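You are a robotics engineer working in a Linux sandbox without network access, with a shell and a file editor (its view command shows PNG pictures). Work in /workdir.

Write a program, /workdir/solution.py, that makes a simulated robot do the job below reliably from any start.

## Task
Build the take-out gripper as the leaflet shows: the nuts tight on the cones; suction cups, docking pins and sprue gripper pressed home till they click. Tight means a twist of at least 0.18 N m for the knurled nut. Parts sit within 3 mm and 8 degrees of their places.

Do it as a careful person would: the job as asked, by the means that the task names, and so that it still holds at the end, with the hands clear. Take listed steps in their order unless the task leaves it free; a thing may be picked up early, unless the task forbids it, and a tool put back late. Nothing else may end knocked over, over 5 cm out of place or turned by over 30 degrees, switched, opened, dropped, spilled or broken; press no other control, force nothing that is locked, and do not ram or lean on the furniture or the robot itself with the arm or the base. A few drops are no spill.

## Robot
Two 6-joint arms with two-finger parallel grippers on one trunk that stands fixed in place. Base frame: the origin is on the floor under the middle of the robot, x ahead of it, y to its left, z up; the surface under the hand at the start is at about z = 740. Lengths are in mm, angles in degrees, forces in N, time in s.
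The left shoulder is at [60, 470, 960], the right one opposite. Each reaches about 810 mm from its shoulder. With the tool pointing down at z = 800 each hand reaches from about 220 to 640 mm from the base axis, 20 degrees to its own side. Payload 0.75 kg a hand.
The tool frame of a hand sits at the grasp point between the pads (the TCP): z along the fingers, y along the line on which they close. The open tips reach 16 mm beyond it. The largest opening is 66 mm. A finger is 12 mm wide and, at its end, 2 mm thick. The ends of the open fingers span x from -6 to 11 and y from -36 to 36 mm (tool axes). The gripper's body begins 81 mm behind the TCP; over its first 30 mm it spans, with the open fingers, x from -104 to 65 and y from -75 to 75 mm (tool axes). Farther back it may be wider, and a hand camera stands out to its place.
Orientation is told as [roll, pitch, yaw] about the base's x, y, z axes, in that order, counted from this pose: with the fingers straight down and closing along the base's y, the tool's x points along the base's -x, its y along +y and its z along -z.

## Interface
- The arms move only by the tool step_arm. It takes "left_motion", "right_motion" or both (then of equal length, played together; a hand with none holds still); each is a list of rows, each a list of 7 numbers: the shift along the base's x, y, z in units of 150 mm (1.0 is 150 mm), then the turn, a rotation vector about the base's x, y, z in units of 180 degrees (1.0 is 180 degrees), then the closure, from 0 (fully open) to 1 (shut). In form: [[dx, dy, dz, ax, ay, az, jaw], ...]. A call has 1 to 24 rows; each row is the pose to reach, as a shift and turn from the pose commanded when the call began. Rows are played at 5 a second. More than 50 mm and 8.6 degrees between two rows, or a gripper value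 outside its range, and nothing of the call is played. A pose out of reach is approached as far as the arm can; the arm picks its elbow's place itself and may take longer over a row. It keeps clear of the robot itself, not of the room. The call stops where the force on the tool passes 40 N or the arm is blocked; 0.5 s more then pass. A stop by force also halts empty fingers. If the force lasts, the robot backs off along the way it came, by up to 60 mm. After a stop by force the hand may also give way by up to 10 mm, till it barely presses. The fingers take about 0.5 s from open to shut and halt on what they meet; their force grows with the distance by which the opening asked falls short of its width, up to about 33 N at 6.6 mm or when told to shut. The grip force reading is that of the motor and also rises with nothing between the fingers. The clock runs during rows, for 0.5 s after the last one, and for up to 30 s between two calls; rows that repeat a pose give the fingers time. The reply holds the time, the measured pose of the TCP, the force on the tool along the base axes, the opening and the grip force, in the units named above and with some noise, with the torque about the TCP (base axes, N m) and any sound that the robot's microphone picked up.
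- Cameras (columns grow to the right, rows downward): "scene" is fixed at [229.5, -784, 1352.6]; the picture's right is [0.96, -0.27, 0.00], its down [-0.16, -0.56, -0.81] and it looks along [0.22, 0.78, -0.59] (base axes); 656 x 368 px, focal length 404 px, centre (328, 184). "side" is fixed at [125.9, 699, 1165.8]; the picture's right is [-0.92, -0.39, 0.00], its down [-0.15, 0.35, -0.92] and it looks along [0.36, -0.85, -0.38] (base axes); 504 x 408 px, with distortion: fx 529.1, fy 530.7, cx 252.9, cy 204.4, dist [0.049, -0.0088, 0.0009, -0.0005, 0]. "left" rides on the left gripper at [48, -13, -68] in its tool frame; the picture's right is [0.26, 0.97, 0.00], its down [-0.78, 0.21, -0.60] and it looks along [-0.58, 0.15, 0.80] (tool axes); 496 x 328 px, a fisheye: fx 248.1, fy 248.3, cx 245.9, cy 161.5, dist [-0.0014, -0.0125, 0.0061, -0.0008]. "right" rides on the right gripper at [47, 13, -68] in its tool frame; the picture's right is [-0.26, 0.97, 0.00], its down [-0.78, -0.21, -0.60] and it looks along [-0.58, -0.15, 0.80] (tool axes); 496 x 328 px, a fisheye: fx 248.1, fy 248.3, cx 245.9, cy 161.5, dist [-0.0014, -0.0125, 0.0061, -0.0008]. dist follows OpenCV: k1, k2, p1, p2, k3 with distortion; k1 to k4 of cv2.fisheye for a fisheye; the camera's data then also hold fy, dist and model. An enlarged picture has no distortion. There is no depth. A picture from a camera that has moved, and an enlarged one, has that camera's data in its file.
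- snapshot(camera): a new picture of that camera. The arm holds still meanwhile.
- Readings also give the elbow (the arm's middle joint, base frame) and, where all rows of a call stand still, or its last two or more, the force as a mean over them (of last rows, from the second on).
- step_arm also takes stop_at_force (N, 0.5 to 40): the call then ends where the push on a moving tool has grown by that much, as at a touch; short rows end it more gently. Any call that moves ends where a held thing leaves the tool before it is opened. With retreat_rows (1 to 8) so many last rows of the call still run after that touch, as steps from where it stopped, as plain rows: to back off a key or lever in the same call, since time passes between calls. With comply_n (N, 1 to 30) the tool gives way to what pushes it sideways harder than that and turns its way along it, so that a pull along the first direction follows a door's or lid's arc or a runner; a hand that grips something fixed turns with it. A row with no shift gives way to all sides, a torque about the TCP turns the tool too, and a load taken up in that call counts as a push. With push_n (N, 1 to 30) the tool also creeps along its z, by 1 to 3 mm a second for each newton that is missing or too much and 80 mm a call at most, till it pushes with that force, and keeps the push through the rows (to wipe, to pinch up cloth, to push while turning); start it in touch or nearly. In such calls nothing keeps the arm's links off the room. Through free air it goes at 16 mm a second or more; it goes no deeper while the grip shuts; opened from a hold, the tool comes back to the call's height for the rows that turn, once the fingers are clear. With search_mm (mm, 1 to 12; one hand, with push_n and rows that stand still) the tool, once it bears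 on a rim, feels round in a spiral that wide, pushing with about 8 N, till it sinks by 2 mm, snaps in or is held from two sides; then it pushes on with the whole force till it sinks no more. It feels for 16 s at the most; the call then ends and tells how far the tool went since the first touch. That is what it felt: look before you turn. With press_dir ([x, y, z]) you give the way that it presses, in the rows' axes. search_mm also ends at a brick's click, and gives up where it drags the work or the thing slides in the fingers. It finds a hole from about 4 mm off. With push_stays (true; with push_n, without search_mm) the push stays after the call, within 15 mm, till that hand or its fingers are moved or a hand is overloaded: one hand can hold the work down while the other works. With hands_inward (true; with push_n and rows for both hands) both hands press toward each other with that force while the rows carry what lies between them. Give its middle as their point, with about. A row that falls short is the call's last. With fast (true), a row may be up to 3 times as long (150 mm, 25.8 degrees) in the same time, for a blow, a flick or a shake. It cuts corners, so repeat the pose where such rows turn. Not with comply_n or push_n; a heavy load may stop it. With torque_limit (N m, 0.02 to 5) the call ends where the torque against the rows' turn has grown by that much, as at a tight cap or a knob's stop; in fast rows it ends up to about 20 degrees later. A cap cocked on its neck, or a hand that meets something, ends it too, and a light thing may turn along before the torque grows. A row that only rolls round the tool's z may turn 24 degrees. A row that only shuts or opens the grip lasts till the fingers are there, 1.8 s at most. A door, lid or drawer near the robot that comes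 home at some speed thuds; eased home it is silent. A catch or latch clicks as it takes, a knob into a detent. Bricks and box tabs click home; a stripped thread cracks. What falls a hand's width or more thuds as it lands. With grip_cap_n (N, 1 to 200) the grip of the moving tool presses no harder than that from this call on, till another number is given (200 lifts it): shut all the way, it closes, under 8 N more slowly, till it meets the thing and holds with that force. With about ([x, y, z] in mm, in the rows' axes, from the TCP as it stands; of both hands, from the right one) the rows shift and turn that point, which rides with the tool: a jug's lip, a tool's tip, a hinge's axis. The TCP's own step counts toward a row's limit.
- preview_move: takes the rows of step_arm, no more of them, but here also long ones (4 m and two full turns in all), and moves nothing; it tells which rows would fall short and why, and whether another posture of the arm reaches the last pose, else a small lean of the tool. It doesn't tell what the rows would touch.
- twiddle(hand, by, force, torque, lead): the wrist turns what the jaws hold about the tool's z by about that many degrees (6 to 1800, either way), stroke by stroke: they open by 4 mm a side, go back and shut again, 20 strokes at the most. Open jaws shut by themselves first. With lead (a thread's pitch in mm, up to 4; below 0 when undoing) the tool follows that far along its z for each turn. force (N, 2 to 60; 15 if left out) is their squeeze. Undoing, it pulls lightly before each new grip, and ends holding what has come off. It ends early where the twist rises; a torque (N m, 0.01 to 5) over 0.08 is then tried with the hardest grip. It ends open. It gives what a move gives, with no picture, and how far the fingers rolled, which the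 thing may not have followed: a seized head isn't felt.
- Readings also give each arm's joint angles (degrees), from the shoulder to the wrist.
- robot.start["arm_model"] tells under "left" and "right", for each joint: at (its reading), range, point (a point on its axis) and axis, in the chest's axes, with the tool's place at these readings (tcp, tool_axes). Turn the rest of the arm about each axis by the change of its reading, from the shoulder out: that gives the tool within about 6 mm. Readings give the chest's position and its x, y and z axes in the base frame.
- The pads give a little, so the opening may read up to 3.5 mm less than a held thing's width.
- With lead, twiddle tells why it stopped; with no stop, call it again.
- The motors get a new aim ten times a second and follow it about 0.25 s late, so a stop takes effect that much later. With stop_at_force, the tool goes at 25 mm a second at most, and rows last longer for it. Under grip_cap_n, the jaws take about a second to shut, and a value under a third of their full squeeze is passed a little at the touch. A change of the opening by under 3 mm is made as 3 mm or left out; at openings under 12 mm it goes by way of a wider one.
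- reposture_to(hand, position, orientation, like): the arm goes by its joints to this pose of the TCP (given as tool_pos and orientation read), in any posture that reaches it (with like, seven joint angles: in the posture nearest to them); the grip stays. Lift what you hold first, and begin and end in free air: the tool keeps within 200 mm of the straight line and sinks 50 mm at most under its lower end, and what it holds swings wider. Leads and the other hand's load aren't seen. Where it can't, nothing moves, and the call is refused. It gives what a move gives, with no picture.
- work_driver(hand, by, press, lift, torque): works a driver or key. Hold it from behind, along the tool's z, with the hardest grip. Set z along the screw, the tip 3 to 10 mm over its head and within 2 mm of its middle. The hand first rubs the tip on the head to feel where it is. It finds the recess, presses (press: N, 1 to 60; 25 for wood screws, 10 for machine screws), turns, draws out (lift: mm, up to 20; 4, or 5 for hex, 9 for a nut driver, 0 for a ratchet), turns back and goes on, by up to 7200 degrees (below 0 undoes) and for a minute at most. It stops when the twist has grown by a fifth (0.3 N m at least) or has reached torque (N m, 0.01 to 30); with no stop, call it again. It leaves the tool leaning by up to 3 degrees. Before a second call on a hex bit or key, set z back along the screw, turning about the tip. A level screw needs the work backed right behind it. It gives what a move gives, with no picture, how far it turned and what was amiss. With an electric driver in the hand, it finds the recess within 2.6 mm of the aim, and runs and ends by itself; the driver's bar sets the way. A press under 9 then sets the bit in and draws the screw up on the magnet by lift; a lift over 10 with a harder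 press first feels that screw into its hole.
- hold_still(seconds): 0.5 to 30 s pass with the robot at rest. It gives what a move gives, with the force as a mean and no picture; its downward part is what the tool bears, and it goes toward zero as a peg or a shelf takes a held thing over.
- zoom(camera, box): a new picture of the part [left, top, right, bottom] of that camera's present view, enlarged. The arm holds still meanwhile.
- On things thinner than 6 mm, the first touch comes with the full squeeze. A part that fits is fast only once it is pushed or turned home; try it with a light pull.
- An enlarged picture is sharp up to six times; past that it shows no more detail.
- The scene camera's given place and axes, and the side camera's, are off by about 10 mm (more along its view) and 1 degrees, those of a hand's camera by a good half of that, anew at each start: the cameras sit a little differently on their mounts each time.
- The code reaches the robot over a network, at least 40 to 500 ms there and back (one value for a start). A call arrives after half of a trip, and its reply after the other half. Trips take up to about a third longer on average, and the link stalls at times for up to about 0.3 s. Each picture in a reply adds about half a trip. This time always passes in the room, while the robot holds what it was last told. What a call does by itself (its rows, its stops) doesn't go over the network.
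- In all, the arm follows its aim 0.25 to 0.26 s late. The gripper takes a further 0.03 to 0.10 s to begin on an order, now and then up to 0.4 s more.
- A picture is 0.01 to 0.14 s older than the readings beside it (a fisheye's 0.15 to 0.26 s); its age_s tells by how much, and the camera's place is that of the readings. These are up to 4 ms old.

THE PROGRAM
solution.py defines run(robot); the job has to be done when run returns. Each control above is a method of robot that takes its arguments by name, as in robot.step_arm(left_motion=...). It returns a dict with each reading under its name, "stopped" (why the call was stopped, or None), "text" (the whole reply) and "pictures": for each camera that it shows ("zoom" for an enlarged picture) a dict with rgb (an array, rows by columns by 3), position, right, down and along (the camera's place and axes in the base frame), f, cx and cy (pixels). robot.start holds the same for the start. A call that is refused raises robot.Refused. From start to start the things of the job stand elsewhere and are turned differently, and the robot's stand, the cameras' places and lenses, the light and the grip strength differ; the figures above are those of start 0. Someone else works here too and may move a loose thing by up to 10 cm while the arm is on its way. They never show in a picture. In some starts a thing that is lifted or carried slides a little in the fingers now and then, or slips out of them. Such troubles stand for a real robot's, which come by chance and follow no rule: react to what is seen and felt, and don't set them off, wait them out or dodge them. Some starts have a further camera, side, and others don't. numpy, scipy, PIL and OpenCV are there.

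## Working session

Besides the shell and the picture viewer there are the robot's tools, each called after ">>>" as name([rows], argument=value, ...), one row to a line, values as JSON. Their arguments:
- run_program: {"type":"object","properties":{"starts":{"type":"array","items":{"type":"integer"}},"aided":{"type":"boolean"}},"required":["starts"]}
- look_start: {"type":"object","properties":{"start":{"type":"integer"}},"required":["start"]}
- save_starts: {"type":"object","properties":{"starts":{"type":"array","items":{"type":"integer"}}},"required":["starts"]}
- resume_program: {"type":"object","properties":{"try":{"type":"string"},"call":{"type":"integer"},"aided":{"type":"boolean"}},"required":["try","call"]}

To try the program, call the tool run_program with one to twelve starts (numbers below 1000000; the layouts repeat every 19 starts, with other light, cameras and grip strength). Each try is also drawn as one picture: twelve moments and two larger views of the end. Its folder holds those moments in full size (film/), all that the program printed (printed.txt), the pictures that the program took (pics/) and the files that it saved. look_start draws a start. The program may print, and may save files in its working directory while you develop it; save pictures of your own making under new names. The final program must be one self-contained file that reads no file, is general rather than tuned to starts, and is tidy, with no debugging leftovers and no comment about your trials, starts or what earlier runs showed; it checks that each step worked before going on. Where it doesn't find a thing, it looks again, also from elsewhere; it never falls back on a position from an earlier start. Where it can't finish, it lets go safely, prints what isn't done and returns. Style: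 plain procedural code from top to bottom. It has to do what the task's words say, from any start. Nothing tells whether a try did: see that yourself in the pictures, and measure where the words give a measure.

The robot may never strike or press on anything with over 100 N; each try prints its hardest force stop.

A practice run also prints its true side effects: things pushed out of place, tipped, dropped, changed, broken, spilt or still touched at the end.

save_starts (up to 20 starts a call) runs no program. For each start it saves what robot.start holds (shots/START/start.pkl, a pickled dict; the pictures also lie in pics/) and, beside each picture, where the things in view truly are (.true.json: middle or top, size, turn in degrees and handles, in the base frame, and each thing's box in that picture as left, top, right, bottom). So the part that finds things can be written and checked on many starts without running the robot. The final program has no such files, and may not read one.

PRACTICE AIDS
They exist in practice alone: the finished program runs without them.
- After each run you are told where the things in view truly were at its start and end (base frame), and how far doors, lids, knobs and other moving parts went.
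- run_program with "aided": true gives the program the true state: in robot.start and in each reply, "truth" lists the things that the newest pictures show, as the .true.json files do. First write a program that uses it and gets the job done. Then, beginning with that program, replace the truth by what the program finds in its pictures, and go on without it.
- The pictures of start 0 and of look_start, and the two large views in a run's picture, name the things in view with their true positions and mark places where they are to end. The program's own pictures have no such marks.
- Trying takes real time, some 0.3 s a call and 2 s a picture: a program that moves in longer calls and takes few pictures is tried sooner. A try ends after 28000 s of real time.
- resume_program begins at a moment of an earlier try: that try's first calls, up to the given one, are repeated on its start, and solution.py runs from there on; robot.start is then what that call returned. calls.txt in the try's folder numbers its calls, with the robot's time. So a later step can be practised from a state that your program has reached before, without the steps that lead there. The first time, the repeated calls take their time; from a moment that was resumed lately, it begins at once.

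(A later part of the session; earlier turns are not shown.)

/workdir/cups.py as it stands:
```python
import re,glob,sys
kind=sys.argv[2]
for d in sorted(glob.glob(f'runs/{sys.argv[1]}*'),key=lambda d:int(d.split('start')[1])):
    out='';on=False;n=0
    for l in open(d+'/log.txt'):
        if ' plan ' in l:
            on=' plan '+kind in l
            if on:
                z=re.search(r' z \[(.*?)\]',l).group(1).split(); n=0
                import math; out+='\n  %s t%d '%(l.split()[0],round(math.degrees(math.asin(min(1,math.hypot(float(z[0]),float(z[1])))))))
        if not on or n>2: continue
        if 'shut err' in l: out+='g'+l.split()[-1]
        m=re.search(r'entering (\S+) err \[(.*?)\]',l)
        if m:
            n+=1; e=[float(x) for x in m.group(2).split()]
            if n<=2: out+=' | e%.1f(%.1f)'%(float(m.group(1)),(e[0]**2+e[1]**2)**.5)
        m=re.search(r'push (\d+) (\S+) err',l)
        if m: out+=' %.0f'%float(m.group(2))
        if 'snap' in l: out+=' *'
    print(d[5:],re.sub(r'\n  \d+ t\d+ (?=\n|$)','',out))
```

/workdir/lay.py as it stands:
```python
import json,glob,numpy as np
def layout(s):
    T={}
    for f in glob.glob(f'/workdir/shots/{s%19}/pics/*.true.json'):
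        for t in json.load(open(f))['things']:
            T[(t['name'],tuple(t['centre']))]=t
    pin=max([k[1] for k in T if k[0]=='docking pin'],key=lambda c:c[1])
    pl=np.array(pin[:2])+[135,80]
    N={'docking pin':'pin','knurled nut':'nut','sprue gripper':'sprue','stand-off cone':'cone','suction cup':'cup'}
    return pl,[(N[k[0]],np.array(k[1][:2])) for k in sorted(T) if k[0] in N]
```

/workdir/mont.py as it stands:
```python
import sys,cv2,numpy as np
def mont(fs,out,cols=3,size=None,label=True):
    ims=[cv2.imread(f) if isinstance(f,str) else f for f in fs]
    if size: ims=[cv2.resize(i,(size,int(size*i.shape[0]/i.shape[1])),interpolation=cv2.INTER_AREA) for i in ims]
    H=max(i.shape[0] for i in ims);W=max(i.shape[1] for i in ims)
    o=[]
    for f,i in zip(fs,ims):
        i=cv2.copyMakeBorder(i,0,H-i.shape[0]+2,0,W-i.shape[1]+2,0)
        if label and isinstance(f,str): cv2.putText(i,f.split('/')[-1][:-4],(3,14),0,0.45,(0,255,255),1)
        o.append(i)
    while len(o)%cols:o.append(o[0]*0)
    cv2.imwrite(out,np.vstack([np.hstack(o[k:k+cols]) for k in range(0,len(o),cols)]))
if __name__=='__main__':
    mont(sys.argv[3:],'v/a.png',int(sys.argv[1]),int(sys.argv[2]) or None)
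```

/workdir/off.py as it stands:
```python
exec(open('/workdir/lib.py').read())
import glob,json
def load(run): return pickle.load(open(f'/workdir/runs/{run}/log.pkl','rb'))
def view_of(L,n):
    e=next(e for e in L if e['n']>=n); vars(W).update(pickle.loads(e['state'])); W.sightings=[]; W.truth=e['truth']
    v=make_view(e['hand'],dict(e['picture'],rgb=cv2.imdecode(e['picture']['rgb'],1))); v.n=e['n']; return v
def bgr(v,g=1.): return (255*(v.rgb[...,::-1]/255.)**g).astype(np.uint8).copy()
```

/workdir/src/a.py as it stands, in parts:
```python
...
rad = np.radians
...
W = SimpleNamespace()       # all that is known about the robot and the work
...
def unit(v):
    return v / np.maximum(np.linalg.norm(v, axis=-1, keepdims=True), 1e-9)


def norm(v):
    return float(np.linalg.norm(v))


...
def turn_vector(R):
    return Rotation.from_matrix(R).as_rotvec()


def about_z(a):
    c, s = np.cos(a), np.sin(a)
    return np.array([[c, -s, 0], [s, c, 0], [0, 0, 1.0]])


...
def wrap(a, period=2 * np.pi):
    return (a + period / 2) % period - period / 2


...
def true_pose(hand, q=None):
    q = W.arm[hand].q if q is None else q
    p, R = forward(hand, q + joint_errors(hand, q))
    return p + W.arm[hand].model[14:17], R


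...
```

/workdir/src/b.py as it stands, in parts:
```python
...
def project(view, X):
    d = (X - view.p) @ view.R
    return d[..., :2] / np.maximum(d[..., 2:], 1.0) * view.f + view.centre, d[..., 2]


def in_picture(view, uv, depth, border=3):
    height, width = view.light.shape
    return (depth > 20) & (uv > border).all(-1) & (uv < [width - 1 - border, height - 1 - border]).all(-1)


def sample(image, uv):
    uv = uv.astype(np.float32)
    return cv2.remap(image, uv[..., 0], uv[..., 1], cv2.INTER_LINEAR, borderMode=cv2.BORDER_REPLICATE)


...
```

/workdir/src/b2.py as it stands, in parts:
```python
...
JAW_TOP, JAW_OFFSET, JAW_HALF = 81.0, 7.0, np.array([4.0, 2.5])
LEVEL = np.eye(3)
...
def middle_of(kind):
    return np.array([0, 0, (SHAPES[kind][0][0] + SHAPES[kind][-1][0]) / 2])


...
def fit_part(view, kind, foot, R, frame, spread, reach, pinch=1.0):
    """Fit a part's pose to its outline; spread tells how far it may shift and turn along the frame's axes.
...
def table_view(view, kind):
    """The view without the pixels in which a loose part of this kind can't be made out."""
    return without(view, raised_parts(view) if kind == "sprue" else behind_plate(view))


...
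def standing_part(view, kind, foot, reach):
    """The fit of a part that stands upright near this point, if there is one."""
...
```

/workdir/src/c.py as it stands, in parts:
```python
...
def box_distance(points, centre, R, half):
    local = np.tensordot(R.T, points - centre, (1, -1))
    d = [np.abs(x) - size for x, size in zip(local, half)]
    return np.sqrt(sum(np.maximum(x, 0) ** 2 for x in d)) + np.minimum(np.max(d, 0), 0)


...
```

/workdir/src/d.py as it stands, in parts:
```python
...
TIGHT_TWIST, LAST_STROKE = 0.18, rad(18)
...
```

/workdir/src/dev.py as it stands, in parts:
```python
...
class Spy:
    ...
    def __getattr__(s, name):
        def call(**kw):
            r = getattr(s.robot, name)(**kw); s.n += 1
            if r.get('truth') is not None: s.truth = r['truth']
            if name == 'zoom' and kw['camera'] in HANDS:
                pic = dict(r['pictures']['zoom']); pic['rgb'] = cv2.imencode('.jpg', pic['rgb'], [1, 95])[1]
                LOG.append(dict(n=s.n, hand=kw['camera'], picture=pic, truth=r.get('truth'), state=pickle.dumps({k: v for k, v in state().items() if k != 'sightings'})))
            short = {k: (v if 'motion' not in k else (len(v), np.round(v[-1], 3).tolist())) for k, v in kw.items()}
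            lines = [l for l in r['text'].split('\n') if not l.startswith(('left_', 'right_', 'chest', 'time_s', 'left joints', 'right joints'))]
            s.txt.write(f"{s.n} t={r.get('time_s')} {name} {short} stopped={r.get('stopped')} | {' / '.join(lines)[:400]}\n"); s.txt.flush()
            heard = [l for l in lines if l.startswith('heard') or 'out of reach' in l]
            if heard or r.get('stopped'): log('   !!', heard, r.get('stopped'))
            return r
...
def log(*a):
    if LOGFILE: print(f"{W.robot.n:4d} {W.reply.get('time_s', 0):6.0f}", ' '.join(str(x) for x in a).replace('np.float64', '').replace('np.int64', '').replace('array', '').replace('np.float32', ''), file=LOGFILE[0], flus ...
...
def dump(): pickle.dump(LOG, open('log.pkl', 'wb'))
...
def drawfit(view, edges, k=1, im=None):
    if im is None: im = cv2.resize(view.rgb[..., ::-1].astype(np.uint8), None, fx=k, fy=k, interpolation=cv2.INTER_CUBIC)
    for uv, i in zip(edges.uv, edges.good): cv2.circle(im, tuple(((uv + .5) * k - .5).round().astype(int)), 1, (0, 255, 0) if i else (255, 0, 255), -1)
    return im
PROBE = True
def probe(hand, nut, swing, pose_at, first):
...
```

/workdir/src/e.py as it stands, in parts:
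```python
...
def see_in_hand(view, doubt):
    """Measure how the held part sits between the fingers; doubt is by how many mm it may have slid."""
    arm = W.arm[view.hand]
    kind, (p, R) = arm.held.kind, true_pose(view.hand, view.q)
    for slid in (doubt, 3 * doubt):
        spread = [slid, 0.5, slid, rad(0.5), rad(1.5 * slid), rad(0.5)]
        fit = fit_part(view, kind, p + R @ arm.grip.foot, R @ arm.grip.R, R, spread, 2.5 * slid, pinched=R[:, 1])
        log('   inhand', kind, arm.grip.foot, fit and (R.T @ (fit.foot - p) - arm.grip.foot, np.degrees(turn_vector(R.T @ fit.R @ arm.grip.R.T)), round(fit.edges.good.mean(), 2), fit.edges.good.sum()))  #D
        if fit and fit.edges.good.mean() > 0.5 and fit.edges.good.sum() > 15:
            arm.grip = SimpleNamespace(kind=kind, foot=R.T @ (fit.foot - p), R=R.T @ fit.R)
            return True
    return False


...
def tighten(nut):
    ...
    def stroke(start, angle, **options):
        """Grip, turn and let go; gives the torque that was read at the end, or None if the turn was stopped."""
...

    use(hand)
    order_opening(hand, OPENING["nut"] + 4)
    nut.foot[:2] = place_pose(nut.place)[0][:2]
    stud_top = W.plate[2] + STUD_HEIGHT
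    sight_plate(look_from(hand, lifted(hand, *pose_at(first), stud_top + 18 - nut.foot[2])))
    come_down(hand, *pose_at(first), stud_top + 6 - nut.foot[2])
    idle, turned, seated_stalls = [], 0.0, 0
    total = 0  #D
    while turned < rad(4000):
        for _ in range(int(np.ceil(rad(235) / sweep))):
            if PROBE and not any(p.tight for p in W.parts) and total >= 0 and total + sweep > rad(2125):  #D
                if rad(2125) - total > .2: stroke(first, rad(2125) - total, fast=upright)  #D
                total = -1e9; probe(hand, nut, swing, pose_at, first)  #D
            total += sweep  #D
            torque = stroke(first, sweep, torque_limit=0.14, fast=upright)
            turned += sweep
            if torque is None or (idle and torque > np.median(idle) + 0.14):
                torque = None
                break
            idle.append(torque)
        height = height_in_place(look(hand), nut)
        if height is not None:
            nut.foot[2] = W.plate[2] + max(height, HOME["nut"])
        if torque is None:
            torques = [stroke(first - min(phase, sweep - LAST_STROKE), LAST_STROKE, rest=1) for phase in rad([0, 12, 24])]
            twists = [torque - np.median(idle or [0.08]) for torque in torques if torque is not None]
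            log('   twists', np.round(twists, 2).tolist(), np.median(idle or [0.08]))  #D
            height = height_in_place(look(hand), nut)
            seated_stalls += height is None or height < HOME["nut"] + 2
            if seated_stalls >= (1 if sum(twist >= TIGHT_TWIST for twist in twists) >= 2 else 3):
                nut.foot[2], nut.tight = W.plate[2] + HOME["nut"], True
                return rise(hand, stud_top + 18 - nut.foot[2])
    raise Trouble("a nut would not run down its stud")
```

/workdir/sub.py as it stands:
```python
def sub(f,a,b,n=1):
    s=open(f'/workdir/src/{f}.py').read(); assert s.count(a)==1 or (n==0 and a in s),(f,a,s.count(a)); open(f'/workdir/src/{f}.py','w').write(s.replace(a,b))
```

```bash
cd /workdir; python3 cups.py 013 cup; cat shp.py; cat lib.py
```

```text
013_start0 
  809 t0 g21.2 | e53.2(1.1) 48 47 * 46 46
  837 t13 g21.5 | e54.6(1.0) 50 47 47 * 46 46
  864 t0 g21.2 | e57.6(2.3) 55 50 47 * 46 46
  892 t21 g21.2 | e55.4(1.5) 51 47 46 * 46 46
013_start2 
  686 t0 g21.2 | e53.7(0.9) 53 52 47 46 * 45
  716 t21 g21.1 | e56.0(0.3) 53 48 46 * 46 46
  745 t21 g21.2 | e56.0(1.1) 56 56 56 56 55 | e55.3(1.4) 54 50 * 46 46
  821 t21 g0.0
  840 t17 g21.1 | e53.4(0.4) 49 48 48 47 46 | e54.0(0.2) 51 49 48 47 45
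013_start3 
  898 t0 g21.3 | e56.2(0.9) 54 52 46 * 45 45
  930 t12 g20.7 | e55.5(1.4) 56 56 55 55 55 | e55.4(0.8) 55 55 55 55 55
  1026 t36 g21.5 | e58.7(2.7) 55 50 47 * 46 46
  1066 t17 g22.4 | e54.7(1.1) 50 47 * 46 46
013_start4 
  839 t0 g21.4 | e54.0(0.3) 53 47 * 45 45
  868 t0 g21.4 | e53.2(0.1) 53 46 45 * 44 44
  897 t18 g21.6 | e55.1(0.3) 55 55 55 46 46 | e49.8(1.0) 46 46 * 45 45
  953 t0 g21.2 | e55.1(0.7) 50 47 46 * 46 46
013_start5 
  860 t0 g21.5 | e56.5(1.4) 56 56 56 54 * 46
  892 t13 g22.0 | e56.8(0.9) 57 56 47 47 * 46
  920 t13 g22.0
  938 t0 g21.5 | e53.2(0.5) 48 46 * 45 45
  1028 t54 g21.1 | e55.8(2.4) 55 55 55 51 50 | e54.0(1.4) 53 51 50 50 50
  1358 t17 g21.1 | e53.9(1.0) 52 51 51 51 51 | e54.8(1.2) 52 51 50 49 48
013_start7 
  1159 t33 g21.8 | e55.6(3.2) 56 55 55 55 53 | e58.4(2.3) 55 53 45 * 44 43
  1211 t46 g21.4 | e55.6(1.4) 52 48 48 47 * 46
  1238 t21 g21.4
  1258 t0 g21.1 | e50.8(0.6) 46 * 45 45
  1284 t18 g21.4
  1309 t21 g27.5 | e54.3(0.9) 54 54 34 28 28 | e55.0(0.4) 46 30 29 29 29
013_start8 
  802 t0 g21.4 | e53.8(0.5) 49 46 * 45 45
  840 t0 g21.2 | e54.1(0.3) 53 53 52 * 45 45
  869 t12 g21.4 | e55.0(0.6) 52 47 46 * 45 45
  896 t0 g21.4 | e53.8(0.4) 48 46 46 * 45 44
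013_start12 
013_start14 
  877 t13 g21.6 | e54.7(1.1) 55 55 46 46 * 45
  912 t21 g21.6 | e56.0(2.8) 56 56 56 56 54 | e54.8(0.3) 54 54 53 46 44
013_start15 
  1143 t34 g21.7 | e55.3(0.6) 55 54 46 46 45 | e57.1(0.1) 49 48 48 * 48 47
  1189 t8 g21.3 | e61.2(4.5) 61 56 56 47 46 | e56.7(4.4) 56 56 56 56 56
  1283 t21 g21.3 | e56.5(2.3) 56 56 56 47 * 46
  1373 t31 g21.3 | e56.6(1.4) 56 56 56 56 56 | e57.7(0.9) 57 57 56 48 * 46
013_start16 
  820 t21 g21.6 | e52.5(0.7) 48 48 47 * 46 46
  851 t36 g22.1 | e57.7(2.3) 56 49 * 48 47
  882 t40 g21.6 | e58.0(1.1) 58 58 58 53 * 48
013_start18 
  1042 t34 g20.9 | e54.2(0.5) 54 54 46 43 43 | e56.8(0.9) 52 48 * 47 47
  1088 t33 g21.1 | e53.4(1.3) 53 47 46 44 44 | e50.2(0.4) 48 47 47 * 46 46
  1137 t21 g20.9 | e54.4(0.9) 54 50 45 44 42 | e53.4(0.3) 52 48 47 46 45
  1257 t46 g21.8 | e52.6(1.1) 47 46 * 45 45
exec(open('off.py').read())
from scipy.optimize import minimize
def collect(kind,runs,maxn=24):
    data=[]
    for d in runs:
        L=pickle.load(open(d+'/log.pkl','rb')); lines=open(d+'/log.txt').read().split('\n')
        for a,b in zip(lines,lines[1:]):
            if 'shut err' in a and 'inhand '+kind in b:
                n=int(b.split()[0]); v=view_of(L,n); arm=W.arm[v.hand]; p,R=true_pose(v.hand,v.q)
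                data.append((d,n,v,p,R,arm.grip))
    return data[::max(1,len(data)//maxn)]
def evaluate(kind,data,tight=True):
    out=[];cost=0
    for run,n,v,p,R,grip in data:
        sp=[1.5,1.5,1.5,rad(.5),rad(2.25),rad(.5)]
        fit=fit_part(v,kind,p+R@grip.foot,R@grip.R,R,sp,3.75,pinched=R[:,1])
        e=fit.edges; d=R.T@(fit.foot-p)-grip.foot; t=np.degrees(turn_vector(R.T @ fit.R @ grip.R.T))
        out.append([*d,d@grip.R[:,2],*t[:2],e.good.mean()*10,np.abs(e.offset[e.good]).mean()*10])
        cost+=100*np.mean(np.where(e.strength>.15,1-1/(1+(e.offset/.7)**2),.7))
    out=np.array(out); m=np.median(out,0)
    return cost/len(data)+3*m[3]**2+2*m[5]**2,m,out.std(0)
if __name__=='__main__':
    data=collect('cone',sorted(glob.glob('runs/011*')),16)
    def f(x):
        SHAPES['cone']=[(0,x[0]),(x[1],x[0]),(x[3],x[2])]; INNER_RIMS['cone']=(x[4],x[2])
        c,m,s=evaluate('cone',data); f.last=(np.round(x,2).tolist(),round(c,1),np.round(m,2).tolist()); return c
    x=np.array([17.9,10.5,12.8,22,5.4])
    r=minimize(f,x,method='Nelder-Mead',options=dict(maxfev=130,initial_simplex=np.vstack([x,x+np.diag([.3,1,.4,.4,.2])])))
    f(r.x); print(f.last)
import sys,os;sys.path.insert(0,'/workdir')
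for _p in ('a','b','b2','c','d','e','f','dev'):
    _f=f'/workdir/src/{_p}.py'
    if os.path.exists(_f): exec(compile(open(_f).read(),_f,'exec'))
from lay import layout
from mont import mont
```

```bash
cd /workdir; grep -n "plan cup" runs/013_start0/log.txt | head -3; awk '/plan cup/{f=1} f{print; n++} n>45{exit}' runs/013_start0/log.txt | cut -c1-190
```

```text
322: 809   1500 plan cup [ 442.5 -405.8  740. ] [-42.  -43.5  46. ] right score -0.0 shift None z [ 0.  0. -1.] [-42.  -43.5  46. ]
337: 837   1544 plan cup [ 283.5 -376.   740. ] [-42.   43.5  46. ] right score -1.0 shift None z [-0.1  0.2 -1. ] [-42.   43.5  46. ]
353: 864   1589 plan cup [ 546.8 -173.6  740. ] [ 42.  -43.5  46. ] right score -1.4 shift None z [-0.  0. -1.] [ 42.  -43.5  46. ]
 809   1500 plan cup [ 442.5 -405.8  740. ] [-42.  -43.5  46. ] right score -0.0 shift None z [ 0.  0. -1.] [-42.  -43.5  46. ]
 811   1505    inspect cup [ 442.4 -405.   740. ] (([ 0. , -0. ,  0.4]), (0.93), 1.6, (1.0), (0.94), (0.0)) ('TRUE', [441.0, -408.0, 753.0], -148.0, 0)
 816   1513    down err [-0.1  0.1 -0.1] F [-4.1 -0.7  1.1] Tz 0.04 gap 37.7
 817   1514    shut err [ 0.2 -0.1 -0.1] F [-2.9 -0.5  2.1] Tz 0.0 gap 21.2
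 820   1518    inhand cup [ 2.8  0.  25.9] (([-0.6,  0.2, -1.3]), ([-0. ,  0.3,  0. ]), (0.85), (17))
 822   1522    plate 151 161 [-0.1  0.1 -0.1] [-0.  0.  0.]
 822   1522    inhand cup [ 2.2  0.2 24.6] (([ 0.6,  0.2, -0.7]), ([-0. ,  0.6,  0. ]), (1.0), (21))
 827   1529    aimed [ 0.1 -0.1  0.1] [ 0.1 -0.3 11.6]
 828   1531    entering 53.2 err [-0.9 -0.7 -0.1] F [-1.4  0.2  0.8] Tz 0.02 gap 25.5
 829   1533    push 5 47.5 err [-0.5 -0.4  1.4] F [-1.5 -1.1  2.9] Tz 0.01 gap 25.5
 830   1534    push 9 47.1 err [-0.5 -0.5  1. ] F [2.6 4.6 6.2] Tz -0.05 gap 25.5
 831   1534    !! ['heard: snap'] None
 831   1536    push 13 46.0 err [-0.4 -0.4 -0.1] F [-2.5 -2.1 14.6] Tz -0.08 gap 25.5
 832   1538    push 17 45.8 err [ 0.  -0.4 -0.3] F [ 0.3 -1.9 18.3] Tz -0.07 gap 25.5
 837   1544    in place cup (([ 0. , -0. ,  0.8]), (0.97), (64), (0.95)) ('TRUE', [413.0, -103.0, 849.0], -116.0, 0)
 837   1544 plan cup [ 283.5 -376.   740. ] [-42.   43.5  46. ] right score -1.0 shift None z [-0.1  0.2 -1. ] [-42.   43.5  46. ]
 839   1550    inspect cup [ 284.4 -376.   740. ] (([0. , 0. , 0.3]), (0.96), 1.8, (1.0), (0.95), (0.0)) ('TRUE', [284.0, -378.0, 753.0], 76.0, 0)
 843   1556    down err [-0.7  0.1 -0.3] F [-2.4 -1.   1.4] Tz 0.03 gap 38.3
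 844   1558    shut err [ 0.2  0.9 -0.4] F [-1.8 -0.2  1.3] Tz -0.03 gap 21.5
 847   1561    inhand cup [ 5.8  0.  25.3] (([0.5, 0. , 0.9]), ([-0. , -0.3,  0. ]), (0.81), (17))
 849   1566    plate 67 71 [-0.5  0.4 -0.3] [-0.1 -0.1 -0.1]
 849   1566    inhand cup [ 6.2  0.  26.2] (([ 1.1,  0.6, -1.5]), ([-0.1,  0.5,  0. ]), (0.95), (20))
 853   1572    aimed [ 0.2 -0.2  0.2] [-0.  -0.4 16.1]
 854   1574    entering 54.6 err [ 0.3 -1.   1.2] F [-0.3  0.1  1.9] Tz -0.06 gap 25.8
 855   1576    push 5 49.7 err [-0.6 -0.5  3.5] F [1.2 0.9 1.8] Tz -0.04 gap 25.8
 856   1578    push 9 46.9 err [-0.4 -0.5  0.8] F [ 0.2  1.5 12.4] Tz -0.04 gap 25.8
 857   1579    push 13 46.9 err [-0.2 -0.4  0.8] F [-1.5 -2.5 15.1] Tz 0.04 gap 25.8
 858   1579    !! ['heard: snap'] None
 858   1581    push 17 45.8 err [-0.1 -0.7 -0.3] F [ 0.9  1.9 18.4] Tz 0.01 gap 25.8
 859   1583    push 21 45.7 err [ 0.  -0.8 -0.4] F [ 2.8  3.9 23.5] Tz -0.05 gap 25.8
 864   1589    in place cup (([-0.2, -0. ,  0.7]), (0.96), (68), (0.92)) ('TRUE', [413.0, -16.0, 849.0], 5.0, 0)
 864   1589 plan cup [ 546.8 -173.6  740. ] [ 42.  -43.5  46. ] right score -1.4 shift None z [-0.  0. -1.] [ 42.  -43.5  46. ]
 866   1596    inspect cup [ 546.8 -172.9  740. ] (([-0. ,  0. ,  0.4]), (0.98), 1.9, (1.0), (0.94), (0.0)) ('TRUE', [547.0, -176.0, 753.0], 80.0, 0)
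 870   1601    down err [-0.1  0.   0.2] F [-7.9 -5.1  0.9] Tz -0.07 gap 37.7
 871   1603    shut err [ 0.2 -0.3 -0.2] F [-6.8 -3.4  1.5] Tz -0.09 gap 21.2
 874   1606    inhand cup [ 2.3 -0.  25.8] (([ 1.7,  0.6, -0.3]), ([-0.1,  1.6,  0. ]), (0.81), (17))
 876   1612    plate 104 111 [0.2 0.8 0.4] [-0.2  0.2 -0.1]
 876   1612    inhand cup [ 3.9  0.6 25.5] (([ 0.4,  0.6, -0.9]), ([-0.2, -0.1,  0. ]), (1.0), (21))
 881   1620    aimed [ 0.  -0.3 -0.1] [-0.3 -0.4 14.8]
 882   1622    entering 57.6 err [1.8 1.5 4.6] F [0.  0.  1.4] Tz -0.04 gap 25.5
 883   1623    push 5 55.0 err [0.1 0.2 9.1] F [1.  2.5 1.8] Tz -0.03 gap 25.5
 884   1625    push 9 49.6 err [-0.8 -0.3  3.7] F [1.1 0.9 2.1] Tz -0.02 gap 25.5
 885   1627    push 13 47.4 err [-0.7 -0.5  1.5] F [3.2 2.6 4.8] Tz 0.03 gap 25.5
 886   1627    !! ['heard: snap'] None
 886   1628    push 17 46.1 err [-0.2 -0.4  0.2] F [-0.5 -0.5 16.1] Tz -0.03 gap 25.5
 887   1630    push 21 46.0 err [-0.3 -0.2  0.1] F [-1.8 -2.4 18.8] Tz -0.09 gap 25.5
```

```bash
cd /workdir; grep -n "search_mm\|push_n" src/x*.py old/*/* old/*.py 2>/dev/null | cut -c1-220 | head -20; grep -l "search_mm" runs/*/texts.txt runs/*/calls.txt 2>/dev/null | head; ls runs | tr '\n' ' '
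```

```text
002_start0 003_start0 004_start0 004_start19 004_start38 005_start0 005_start19 006_start10 007_start10 008_start10 009_start10 010_start19 010_start20 010_start21 010_start22 010_start23 010_start24 010_start25 010_start26 010_start27 010_start28 010_start29 010_start30 011_start0 011_start1 011_start13 011_start6 012_start0 012_start1 012_start10 012_start11 012_start13 012_start16 012_start17 012_start2 012_start5 012_start6 012_start7 012_start9 013_start0 013_start12 013_start14 013_start15 013_start16 013_start18 013_start2 013_start3 013_start4 013_start5 013_start7 013_start8 
```

```bash
cd /workdir; sed -n '815,836p' runs/013_start0/texts.txt | cut -c1-330
```

```text
815 t=1511.2 step_arm {'right_motion': (2, [0.041, -0.017, -0.014, 0.001, -0.003, -0.002, 0.424])} stopped=None | 
816 t=1512.6 step_arm {'right_motion': (2, [0.003, 0.0, 0.001, -0.0, 0.001, -0.004, 0.424])} stopped=None | 
817 t=1514.3 step_arm {'right_motion': (3, [0.0, 0.0, 0.0, 0.0, 0.0, 0.0, 1.0])} stopped=None | 
818 t=1515.8 step_arm {'right_motion': (3, [0.039, 0.005, 0.21, 0.001, -0.009, -0.0, 1.0])} stopped=None | 
819 t=1517.7 step_arm {'right_motion': (5, [0.005, -0.001, 0.174, -0.0, 0.0, -0.0, 1.0])} stopped=None | 
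820 t=None zoom {'camera': 'right', 'box': [70.0, 0.0, 420.0, 250.0]} stopped=None | 0.94 times; it has an f, cx and cy of its own
821 t=1521.7 step_arm {'right_motion': (12, [-0.225, 2.054, 0.439, -0.006, 0.004, 0.169, 1.0])} stopped=None | 
822 t=None zoom {'camera': 'right', 'box': [70.0, 0.0, 420.0, 250.0]} stopped=None | 0.94 times; it has an f, cx and cy of its own
823 t=1523.8 step_arm {'right_motion': (2, [-0.019, -0.007, 0.037, 0.009, -0.011, -0.005, 1.0])} stopped=None | 
824 t=1525.5 step_arm {'right_motion': (4, [-0.034, -0.009, -0.139, -0.007, 0.009, 0.0, 1.0])} stopped=None | 
825 t=1526.8 step_arm {'right_motion': (2, [0.004, 0.01, -0.0, 0.002, -0.001, -0.0, 1.0])} stopped=None | 
826 t=1528.1 step_arm {'right_motion': (2, [0.011, 0.0, 0.0, 0.0, -0.003, 0.001, 1.0])} stopped=None | 
827 t=1529.4 step_arm {'right_motion': (2, [-0.003, -0.003, -0.0, -0.001, 0.001, -0.0, 1.0])} stopped=None | 
828 t=1530.9 step_arm {'right_motion': (3, [-0.009, -0.004, -0.05, -0.001, 0.003, -0.0, 1.0])} stopped=None | 
829 t=1532.6 step_arm {'right_motion': (4, [0.004, 0.002, -0.033, -0.001, 0.0, 0.0, 1.0])} stopped=None | 
830 t=1534.3 step_arm {'right_motion': (4, [0.008, -0.035, 0.007, 0.002, -0.001, -0.0, 1.0])} stopped=None | 
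831 t=1536.0 step_arm {'right_motion': (4, [-0.013, -0.011, -0.119, -0.007, 0.007, -0.0, 1.0])} stopped=None | heard: snap
832 t=1537.7 step_arm {'right_motion': (4, [-0.038, 0.009, -0.042, -0.003, 0.004, 0.003, 1.0])} stopped=None | 
833 t=1539.0 step_arm {'right_motion': (2, [0.054, 0.047, 0.151, 0.012, -0.013, 0.001, 1.0])} stopped=None | 
834 t=1540.9 step_arm {'right_motion': (3, [0.0, 0.0, 0.0, 0.0, 0.0, 0.0, 0.424])} stopped=None | 
835 t=1542.4 step_arm {'right_motion': (3, [0.012, 0.012, 0.189, 0.006, -0.006, -0.0, 0.424])} stopped=None | 
836 t=1544.3 step_arm {'right_motion': (5, [-0.001, -0.002, 0.153, -0.0, -0.0, -0.001, 0.424])} stopped=None | 
```

```bash
cd /workdir; cat > ed1.py <<'EOF'
from sub import sub
sub('e','''    for slid in (doubt, 3 * doubt):
        spread = [slid, 0.5, slid, rad(0.5), rad(1.5 * slid), rad(0.5)]
        fit = fit_part(view, kind, p + R @ arm.grip.foot, R @ arm.grip.R, R, spread, 2.5 * slid, pinched=R[:, 1])''','''    pinch = np.interp(arm.gap, (21.3, 25.3), (0.85, 1.0)) if kind == "cup" else 1.0
    for slid in (doubt, 3 * doubt):
        spread = [slid, 0.9, slid, rad(0.5), rad(1.5 * slid), rad(0.5)]
        fit = fit_part(view, kind, p + R @ arm.grip.foot, R @ arm.grip.R, R, spread, 2.5 * slid, pinch)''')
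s=open('src/e.py').read()
a=s.index("            if PROBE and not"); b=s.index("            torque = stroke(first, sweep, torque_limit")
s=s[:a]+s[b:]
s=s.replace("    total = 0  #D\n","")
s=s.replace("if seated_stalls >= (1 if sum(twist >= TIGHT_TWIST for twist in twists) >= 2 else 3):","if seated_stalls >= (1 if max(twists, default=0) > TIGHT_TWIST + 0.04 else 3):")
open('src/e.py','w').write(s)
s=open('src/dev.py').read()
s=s[:s.index('PROBE = True')]
s=s.replace('''stopped={r.get('stopped')} |''','''stopped={r.get('stopped')} gap={r.get('left_finger_gap')},{r.get('right_finger_gap')} |''')
open('src/dev.py','w').write(s)
EOF
python3 ed1.py
cat > ih.py <<'EOF'
exec(open('off.py').read())
def crop(v,X,half,im=None,k=2):
    c=project(v,X)[0]*k; im=drawfit(v,SimpleNamespace(uv=[],good=[]),k) if im is None else im
    h=int(half*k*v.f/norm(X-v.p)); im=cv2.copyMakeBorder(im,h,h,h,h,0); x,y=int(c[0]),int(c[1]); return im[y:y+2*h,x:x+2*h]
def inhand(run,n,doubt=1.0):
    L=load(run); v=view_of(L,n); arm=W.arm[v.hand]; p,R=true_pose(v.hand,v.q); kind=arm.held.kind
    pinch = np.interp(arm.gap, (21.3, 25.3), (0.85, 1.0)) if kind == "cup" else 1.0
    fit=fit_part(v,kind,p+R@arm.grip.foot,R@arm.grip.R,R,[doubt,.9,doubt,rad(.5),rad(1.5*doubt),rad(.5)],2.5*doubt,pinch)
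    print(run,n,arm.gap,R.T@(fit.foot-p)-arm.grip.foot,np.degrees(turn_vector(R.T @ fit.R @ arm.grip.R.T)),fit.edges.good.sum(),len(fit.edges.good))
    return crop(v,fit.foot+fit.R@middle_of(kind),28,drawfit(v,fit.edges,2))
if __name__=='__main__':
    mont([inhand(a.split(':')[0],int(a.split(':')[1])) for a in sys.argv[1:]],'v/a.png',3,330)
EOF
grep -h "inhand cup" runs/013_start3/log.txt | head -8 | cut -c1-120; grep -h "inhand cup" runs/013_start18/log.txt | head -8 | cut -c1-120
```

```text
 910   1748    inhand cup [ 2.3 -0.  25.1] (([-0.7, -0.1,  0.6]), ([ 0. , -0.1,  0. ]), (0.86), (19))
 912   1750    inhand cup [ 1.6 -0.1 25.8] (([-0. ,  0. ,  0.4]), ([ 0.,  0., -0.]), (0.95), (21))
 942   1794    inhand cup [ 3.2  0.  24. ] (([-0.8, -0.1, -0.5]), ([ 0. , -0.5, -0. ]), (0.85), (17))
 944   1798    inhand cup [ 2.4 -0.1 23.4] (([-1. , -0.7, -3.3]), ([ 0.1,  0.3, -0. ]), (0.6), (12))
 944   1798    inhand cup [ 2.4 -0.1 23.4] (([ 0.1, -0.4, -5. ]), ([ 0.1,  1.1, -0. ]), (0.85), (17))
 962   1822    inhand cup [ 2.5 -0.6 18.5] (([-0.3,  0. ,  0. ]), ([ 0. ,  1.1, -0. ]), (0.9), (18))
 980   1846    inhand cup [ 2.1 -0.6 18.5] (([-0.1,  0. , -0. ]), ([ 0. ,  0.2, -0. ]), (0.9), (18))
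 994   1864    inhand cup [ 2.  -0.5 18.5] (([ 0. , -0.1, -0.2]), ([ 0. ,  0.1, -0. ]), (0.9), (18))
1056   1982    inhand cup [11.  -0.  21.5] (([-1.3, -0.3, -0.9]), ([ 0. ,  0.2, -0. ]), (0.68), (13))
1056   1982    inhand cup [11.  -0.  21.5] (([-0.9, -0.2, -1.5]), ([-0. ,  1.5,  0. ]), (0.68), (13))
1058   1987    inhand cup [11.  -0.  21.5] (([-1.2, -0.3, -0.8]), ([ 0.1, -0.3, -0. ]), (0.79), (15))
1058   1987    inhand cup [11.  -0.  21.5] (([-1.1, -0.3, -1. ]), ([ 0.1,  0.2, -0. ]), (0.79), (15))
1075   2011    inhand cup [11.  -0.  21.5] (([-2. , -0.5, -2.1]), ([ 0.1, -1.9, -0. ]), (1.0), (19))
1102   2051    inhand cup [10.1  0.  23.5] (([-1.9, -0.2, -0.9]), ([ 0. , -0.3, -0. ]), (0.84), (16))
1104   2055    inhand cup [ 8.2 -0.2 22.5] (([ 0. , -0.2,  0.1]), ([ 0.,  0., -0.]), (0.84), (16))
1119   2077    inhand cup [ 8.2 -0.4 22.6] (([-1.1, -0.2, -1.1]), ([ 0. , -2.2, -0. ]), (1.0), (19))
```

```bash
cd /workdir; python3 ih.py 013_start3:910 013_start3:942 013_start3:944 013_start3:1056 013_start3:1058 013_start3:1075 013_start3:1102 013_start3:1104 013_start3:1119
```

```text
013_start3 910 21.3 [-0.5 -0.2  0.1] [-0.5 -2.1  0.1] 52 62
013_start3 942 20.7 [-0.4 -0.3 -1.1] [-1.3 -0.2  0.3] 57 71
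013_start3 944 19.0 [-0.1 -1.4 -4.8] [ 0.9  1.  -0.2] 62 71Traceback (most recent call last):
  File "/workdir/ih.py", line 12, in <module>
    mont([inhand(a.split(':')[0],int(a.split(':')[1])) for a in sys.argv[1:]],'v/a.png',3,330)
          ~~~~~~^^^^^^^^^^^^^^^^^^^^^^^^^^^^^^^^^^^^^^
  File "/workdir/ih.py", line 6, in inhand
    L=load(run); v=view_of(L,n); arm=W.arm[v.hand]; p,R=true_pose(v.hand,v.q); kind=arm.held.kind
                                                                                    ^^^^^^^^^^^^^
AttributeError: 'NoneType' object has no attribute 'kind'
```

View /workdir/v/a.png

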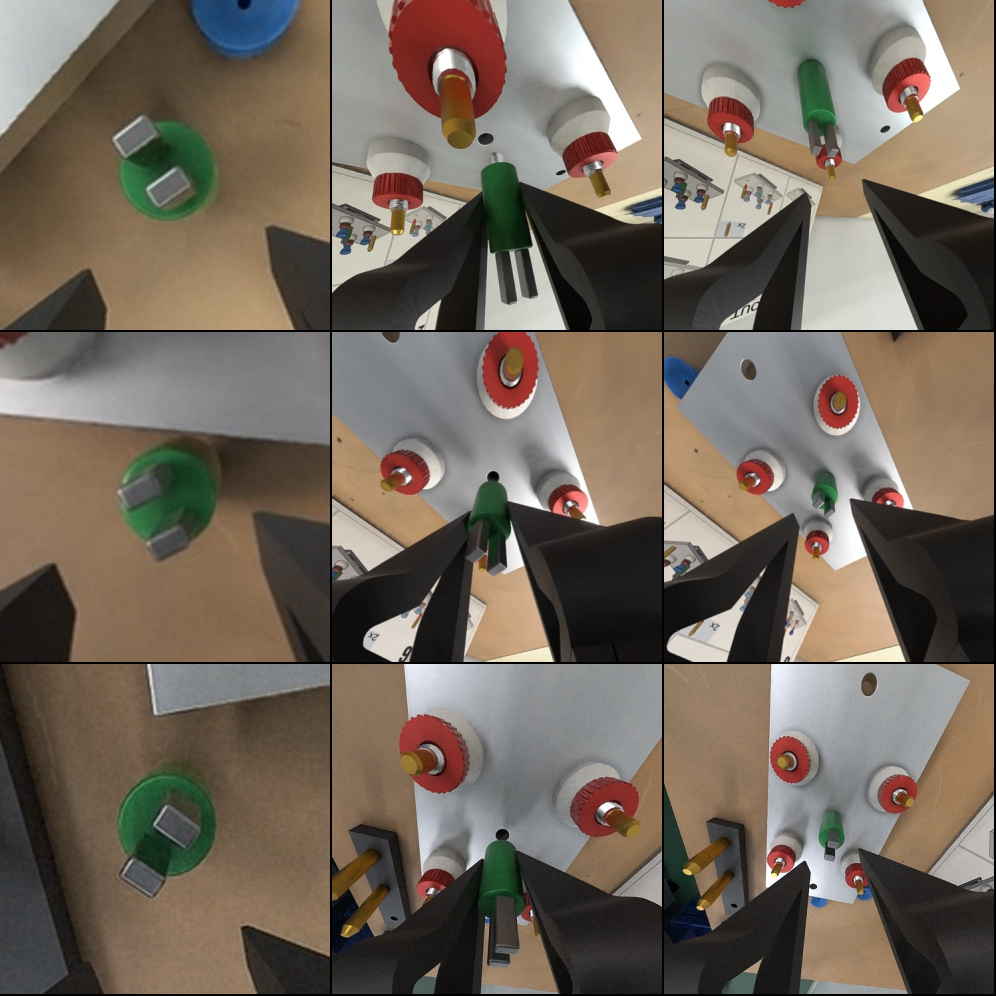

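```bash
cd /workdir; python3 ih.py 013_start3:910 013_start3:942 013_start3:944 013_start18:1056 013_start18:1058 013_start18:1075 013_start18:1102 013_start18:1104 013_start18:1119
```

```text
013_start3 910 21.3 [-0.5 -0.2  0.1] [-0.5 -2.1  0.1] 52 62
013_start3 942 20.7 [-0.4 -0.3 -1.1] [-1.3 -0.2  0.3] 57 71
013_start3 944 19.0 [-0.1 -1.4 -4.8] [ 0.9  1.  -0.2] 62 71
013_start18 1056 20.9 [-1.5 -1.3 -0.5] [ 0.1 -0.  -0.1] 58 86
013_start18 1058 20.9 [-1.4 -1.2 -0.8] [ 0.1 -0.5 -0. ] 69 88
013_start18 1075 25.3 [-2.9 -1.1 -0.8] [ 0.1 -5.1 -0.1] 67 84
013_start18 1102 21.1 [-2.5 -1.2  0. ] [ 0.2 -2.1 -0.1] 67 88
013_start18 1104 21.1 [-0.4 -1.   0.8] [ 0.3 -1.4 -0.1] 59 78
013_start18 1119 25.5 [-1.5 -0.7 -0.4] [ 0.3 -2.7 -0.1] 58 78
```

View /workdir/v/a.png

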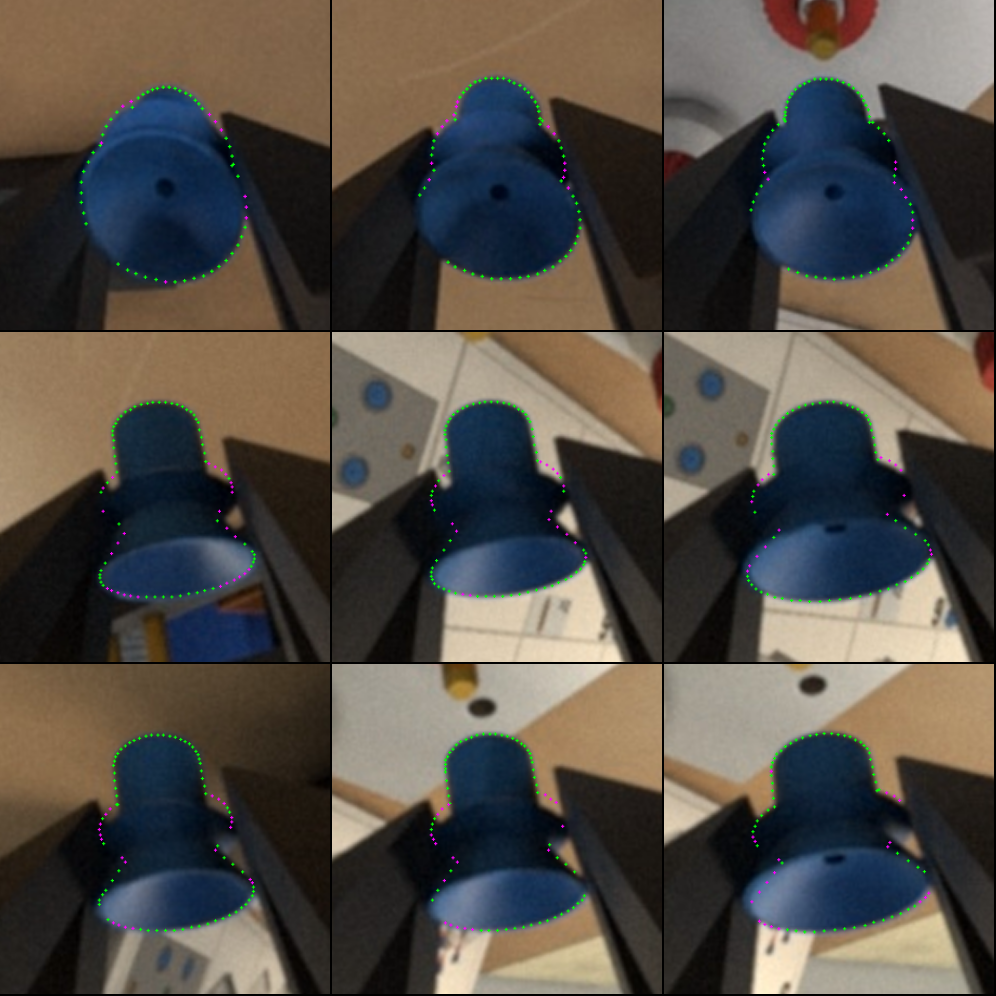

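```bash
cd /workdir; cat t11.py; cat > jw.py <<'EOF'
exec(open('ih.py').read().split("if __name__")[0])
import re
def gather():
    data=[]
    for d in sorted(glob.glob('runs/01[0-3]*')):
        try: L=pickle.load(open(d+'/log.pkl','rb'))
        except Exception: continue
        lines=open(d+'/log.txt').read().split('\n'); done=set()
        for l in lines:
            m=re.match(r'\s*(\d+)\s+\d+\s+(inspect|inhand|in place) sprue',l)
            if not m or int(m.group(1)) in done: continue
            n=int(m.group(1)); done.add(n); e=next(e for e in L if e['n']>=n)
            T=[t for t in e['truth'] or [] if 'sprue' in t['name']]
            if T and e['n']==n: data.append((d[5:],n,m.group(2),e,T[0]))
    return data
if __name__=='__main__':
    D=gather(); pickle.dump(D,open('jw.pkl','wb')); print(len(D),[(k,sum(d[2]==k for d in D)) for k in ('inspect','inhand','in place')]); print(D[0][4])
EOF
python3 jw.py
```

```text
exec(open('ih.py').read().split("if __name__")[0])
ims=[]
for run,n in (('013_start15',1116),('013_start8',724),('013_start0',782)):
    L=load(run); v=view_of(L,n); part=[p for p in W.parts if p.kind=='sprue'][0]
    ims.append(crop(v,part.foot+62*UP,38))
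    m=[int(l.split()[0]) for l in open(f'runs/{run}/log.txt') if 'inhand sprue' in l][1]
    v=view_of(L,m); ims.append(bgr(v))
    m=[int(l.split()[0]) for l in open(f'runs/{run}/log.txt') if 'in place sprue' in l][0]
    v=view_of(L,m); ims.append(bgr(v))
mont(ims,'v/a.png',3,330)Traceback (most recent call last):
  File "/workdir/jw.py", line 17, in <module>
    D=gather(); pickle.dump(D,open('jw.pkl','wb')); print(len(D),[(k,sum(d[2]==k for d in D)) for k in ('inspect','inhand','in place')]); print(D[0][4])
  File "/workdir/jw.py", line 8, in gather
    lines=open(d+'/log.txt').read().split('\n'); done=set()
          ~~~~^^^^^^^^^^^^^^
FileNotFoundError: [Errno 2] No such file or directory: 'runs/010_start19/log.txt'
```

```bash
cd /workdir; sed -i "s/'runs\/01\[0-3\]\*'/'runs\/01[1-9]*'/" jw.py; python3 jw.py
```

```text
68 [('inspect', 27), ('inhand', 30), ('in place', 11)]
{'name': 'sprue gripper', 'centre': [388.0, -202.0, 780.0], 'size': [22.0, 22.0, 81.0], 'yaw': -132.0, 'tilt': 0, 'foot_top_z': [740.0, 821.0]}
```

```bash
cd /workdir; cat > jw2.py <<'EOF'
exec(open('ih.py').read().split("if __name__")[0])
JAW_FOOT=58.0
def jaw_edges(eye):
    """Points on the edges of the sprue gripper's jaws that can be seen from a point, and their directions."""
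    half, points, tangents = np.r_[JAW_HALF, (JAW_TOP - JAW_FOOT) / 2], [], []
    centres = [np.array([0, y, JAW_TOP - half[2]]) for y in (JAW_OFFSET, -JAW_OFFSET)]
    for centre in centres:
        for axis, count in enumerate((6, 4, 10)):
            for signs in ((1, 1), (1, -1), (-1, 1), (-1, -1)):
                corner = np.insert(signs, axis, 0)
                if corner[2] >= 0 and ((eye - centre) * corner - half * np.abs(corner) > 0).any():
                    points.append(centre + half * (corner + np.outer(np.linspace(-0.8, 0.8, count), LEVEL[axis])))
                    tangents += [LEVEL[axis]] * count
    points = np.vstack(points)
    rays = points[:, None] + unit(eye - points)[:, None] * np.arange(1, 30, 1.5)[:, None]
    seen = np.min([box_distance(rays, centre, LEVEL, half).min(1) for centre in centres], 0) > -0.2
    return points[seen], np.array(tangents)[seen]

def jaw_turn(view, foot, R, turns=rad(np.arange(-90, 90, 4))):
    """By how much the sprue gripper is turned from these axes, and how clearly the edges of its jaws were seen."""
    colour = cv2.GaussianBlur(np.log(view.rgb + 15), (0, 0), 0.8)
    scale = view.f / norm(foot + JAW_TOP * R[:, 2] - view.p)
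    def rate(angle, shifts):
        axes = R @ about_z(angle)
        points, tangents = jaw_edges((view.p - foot) @ axes)
        uv, depth = project(view, foot + points @ axes.T)
        along = project(view, foot + (points + tangents) @ axes.T)[0] - uv
        weight = np.linalg.norm(along, axis=1) * np.where(tangents[:, 2], 2.0, 1.2) * in_picture(view, uv, depth)
        normal = unit(along)[:, ::-1] * [1, -1]
        uv = uv + shifts[:, None]
        step = np.linalg.norm(sample(colour, uv + normal) - sample(colour, uv - normal), axis=-1)
        scores = np.tanh(step / SAT) @ weight / (weight.sum() + 1e-6)
        return scores.max(), angle, *shifts[scores.argmax()]
    def grid(half, pitch):
        line = np.arange(-half, half + pitch / 2, pitch)
        return np.stack(np.meshgrid(line, line), -1).reshape(-1, 2)
    coarse = sorted((rate(angle, grid(round(2.5 * scale), 1.0)) for angle in turns), reverse=True)
    score, angle, *shift = max(rate(angle + rad(more), shift + grid(1.5, 0.5)) for _, angle, *shift in coarse[:3] for more in np.arange(-3, 3.1, 0.5))
    rival = max([entry[0] for entry in coarse if abs(wrap(entry[1] - angle, np.pi)) > rad(14)], default=0)
    return angle, score, rival, shift
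SAT=0.6
def prep(d):
    run,n,what,e,T=d; v=view_of([e],n); part=[p for p in W.parts if p.kind=='sprue'][0]
    if what=='inhand':
        arm=W.arm[v.hand]; p,R=true_pose(v.hand,v.q)
        fit=fit_part(v,'sprue',p+R@arm.grip.foot,R@arm.grip.R,R,[1.5,.9,1.5,rad(.5),rad(2.25),rad(.5)],3.75); foot,R=fit.foot,fit.R
    elif what=='inspect':
        fit=standing_part(table_view(v,'sprue'),'sprue',part.foot,6)
        if fit is None: return None
        foot,R=np.r_[fit.foot[:2],part.foot[2]],LEVEL
    else: foot,R=part.foot,part.R
    return v,foot,R
if __name__=='__main__':
    D=pickle.load(open('jw.pkl','rb')); ims=[]; out={}
    for d in D:
        P=prep(d)
        if P is None: continue
        v,foot,R=P; t=time.time(); a,s,r,sh=jaw_turn(v,foot,R); A=R@about_z(a)
        err=np.degrees(wrap(np.arctan2(A[1,0],A[0,0])-rad(d[4]['yaw']-90),np.pi)); sc=v.f/norm(foot+81*R[:,2]-v.p)
        out.setdefault(d[2],[]).append('%s:%d e%.0f s%.2f r%.2f sc%.1f'%(d[0].replace('_start','/'),d[1],err,s,r,sc))
        if abs(err)>4:
            im=drawfit(v,SimpleNamespace(uv=project(v,foot+jaw_edges((v.p-foot)@A)[0]@A.T)[0]+sh,good=[1]*999),3)
            ims.append(crop(v,foot+70*R[:,2],24,im,3))
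    for k in out: print(k,' | '.join(out[k]))
    print(time.time()-t)
    if ims: mont(ims[:16],'v/a.png',4,250)
EOF
python3 jw2.py
```

```text
inspect 013/0:777 e5 s0.51 r0.41 sc1.9 | 013/0:779 e-0 s0.48 r0.37 sc2.3 | 013/0:782 e-1 s0.46 r0.33 sc2.8 | 013/14:847 e-10 s0.44 r0.39 sc1.9 | 013/15:1116 e0 s0.51 r0.35 sc2.5 | 013/16:784 e-1 s0.32 r0.31 sc3.0 | 013/16:786 e2 s0.48 r0.37 sc2.1 | 013/16:788 e0 s0.39 r0.36 sc1.8 | 013/18:1001 e10 s0.31 r0.29 sc2.4 | 013/18:1003 e2 s0.37 r0.33 sc2.3 | 013/2:655 e4 s0.54 r0.38 sc2.7 | 013/3:870 e0 s0.30 r0.29 sc2.2 | 013/3:873 e-0 s0.36 r0.29 sc2.1 | 013/4:781 e-17 s0.40 r0.37 sc1.8 | 013/4:783 e-2 s0.43 r0.33 sc2.5 | 013/4:786 e-5 s0.33 r0.31 sc2.5 | 013/5:791 e-10 s0.47 r0.40 sc2.2 | 013/5:793 e-2 s0.32 r0.29 sc2.3 | 013/5:795 e-1 s0.54 r0.44 sc2.4 | 013/7:1090 e35 s0.40 r0.36 sc2.5 | 013/7:1092 e4 s0.36 r0.31 sc2.4 | 013/7:1094 e0 s0.37 r0.31 sc2.1 | 013/7:1123 e12 s0.40 r0.34 sc3.5 | 013/7:1126 e-11 s0.36 r0.31 sc2.5 | 013/7:1129 e4 s0.37 r0.26 sc2.8 | 013/8:721 e-2 s0.39 r0.37 sc2.1 | 013/8:724 e1 s0.35 r0.31 sc2.2
inhand 013/0:793 e4 s0.59 r0.49 sc3.9 | 013/0:795 e4 s0.55 r0.46 sc3.9 | 013/14:857 e3 s0.39 r0.35 sc4.1 | 013/14:859 e-43 s0.47 r0.44 sc4.1 | 013/15:1128 e-67 s0.84 r0.73 sc2.8 | 013/15:1130 e-67 s0.83 r0.71 sc2.7 | 013/16:800 e-63 s0.93 r0.73 sc2.7 | 013/16:802 e-63 s0.92 r0.69 sc2.7 | 013/18:1014 e-44 s0.60 r0.54 sc3.1 | 013/18:1016 e-44 s0.52 r0.52 sc3.0 | 013/2:667 e-29 s0.86 r0.63 sc2.9 | 013/2:670 e-27 s0.66 r0.63 sc2.9 | 013/3:883 e-59 s0.69 r0.64 sc3.3 | 013/3:885 e-28 s0.63 r0.62 sc3.2 | 013/4:798 e-67 s0.45 r0.40 sc4.3 | 013/4:800 e-67 s0.49 r0.40 sc4.3 | 013/4:815 e-68 s0.51 r0.41 sc4.2 | 013/5:808 e-8 s0.60 r0.59 sc3.9 | 013/5:811 e-33 s0.61 r0.59 sc3.8 | 013/5:825 e-9 s0.55 r0.51 sc3.8 | 013/5:843 e-8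 s0.53 r0.51 sc3.8 | 013/7:1105 e-3 s0.57 r0.53 sc2.9 | 013/7:1107 e47 s0.71 r0.64 sc2.9 | 013/7:1142 e28 s0.80 r0.67 sc2.9 | 013/7:1144 e28 s0.77 r0.63 sc3.0 | 013/8:737 e6 s0.47 r0.41 sc3.9 | 013/8:739 e-16 s0.50 r0.49 sc3.9 | 013/8:755 e-14 s0.50 r0.48 sc3.9 | 013/8:771 e-11 s0.52 r0.46 sc3.9 | 013/8:787 e-12 s0.50 r0.45 sc3.9
in place 013/0:809 e1 s0.54 r0.46 sc2.1 | 013/14:877 e-1 s0.48 r0.43 sc2.1 | 013/15:1143 e-60 s0.48 r0.44 sc2.3 | 013/16:820 e-16 s0.45 r0.42 sc2.1 | 013/18:1033 e3 s0.40 r0.36 sc2.5 | 013/2:686 e-26 s0.53 r0.47 sc2.6 | 013/3:898 e-10 s0.35 r0.31 sc2.1 | 013/4:830 e-1 s0.36 r0.32 sc2.1 | 013/5:860 e-5 s0.44 r0.36 sc2.2 | 013/7:1159 e8 s0.48 r0.44 sc2.4 | 013/8:802 e-8 s0.46 r0.42 sc2.1
0.24550414085388184
```

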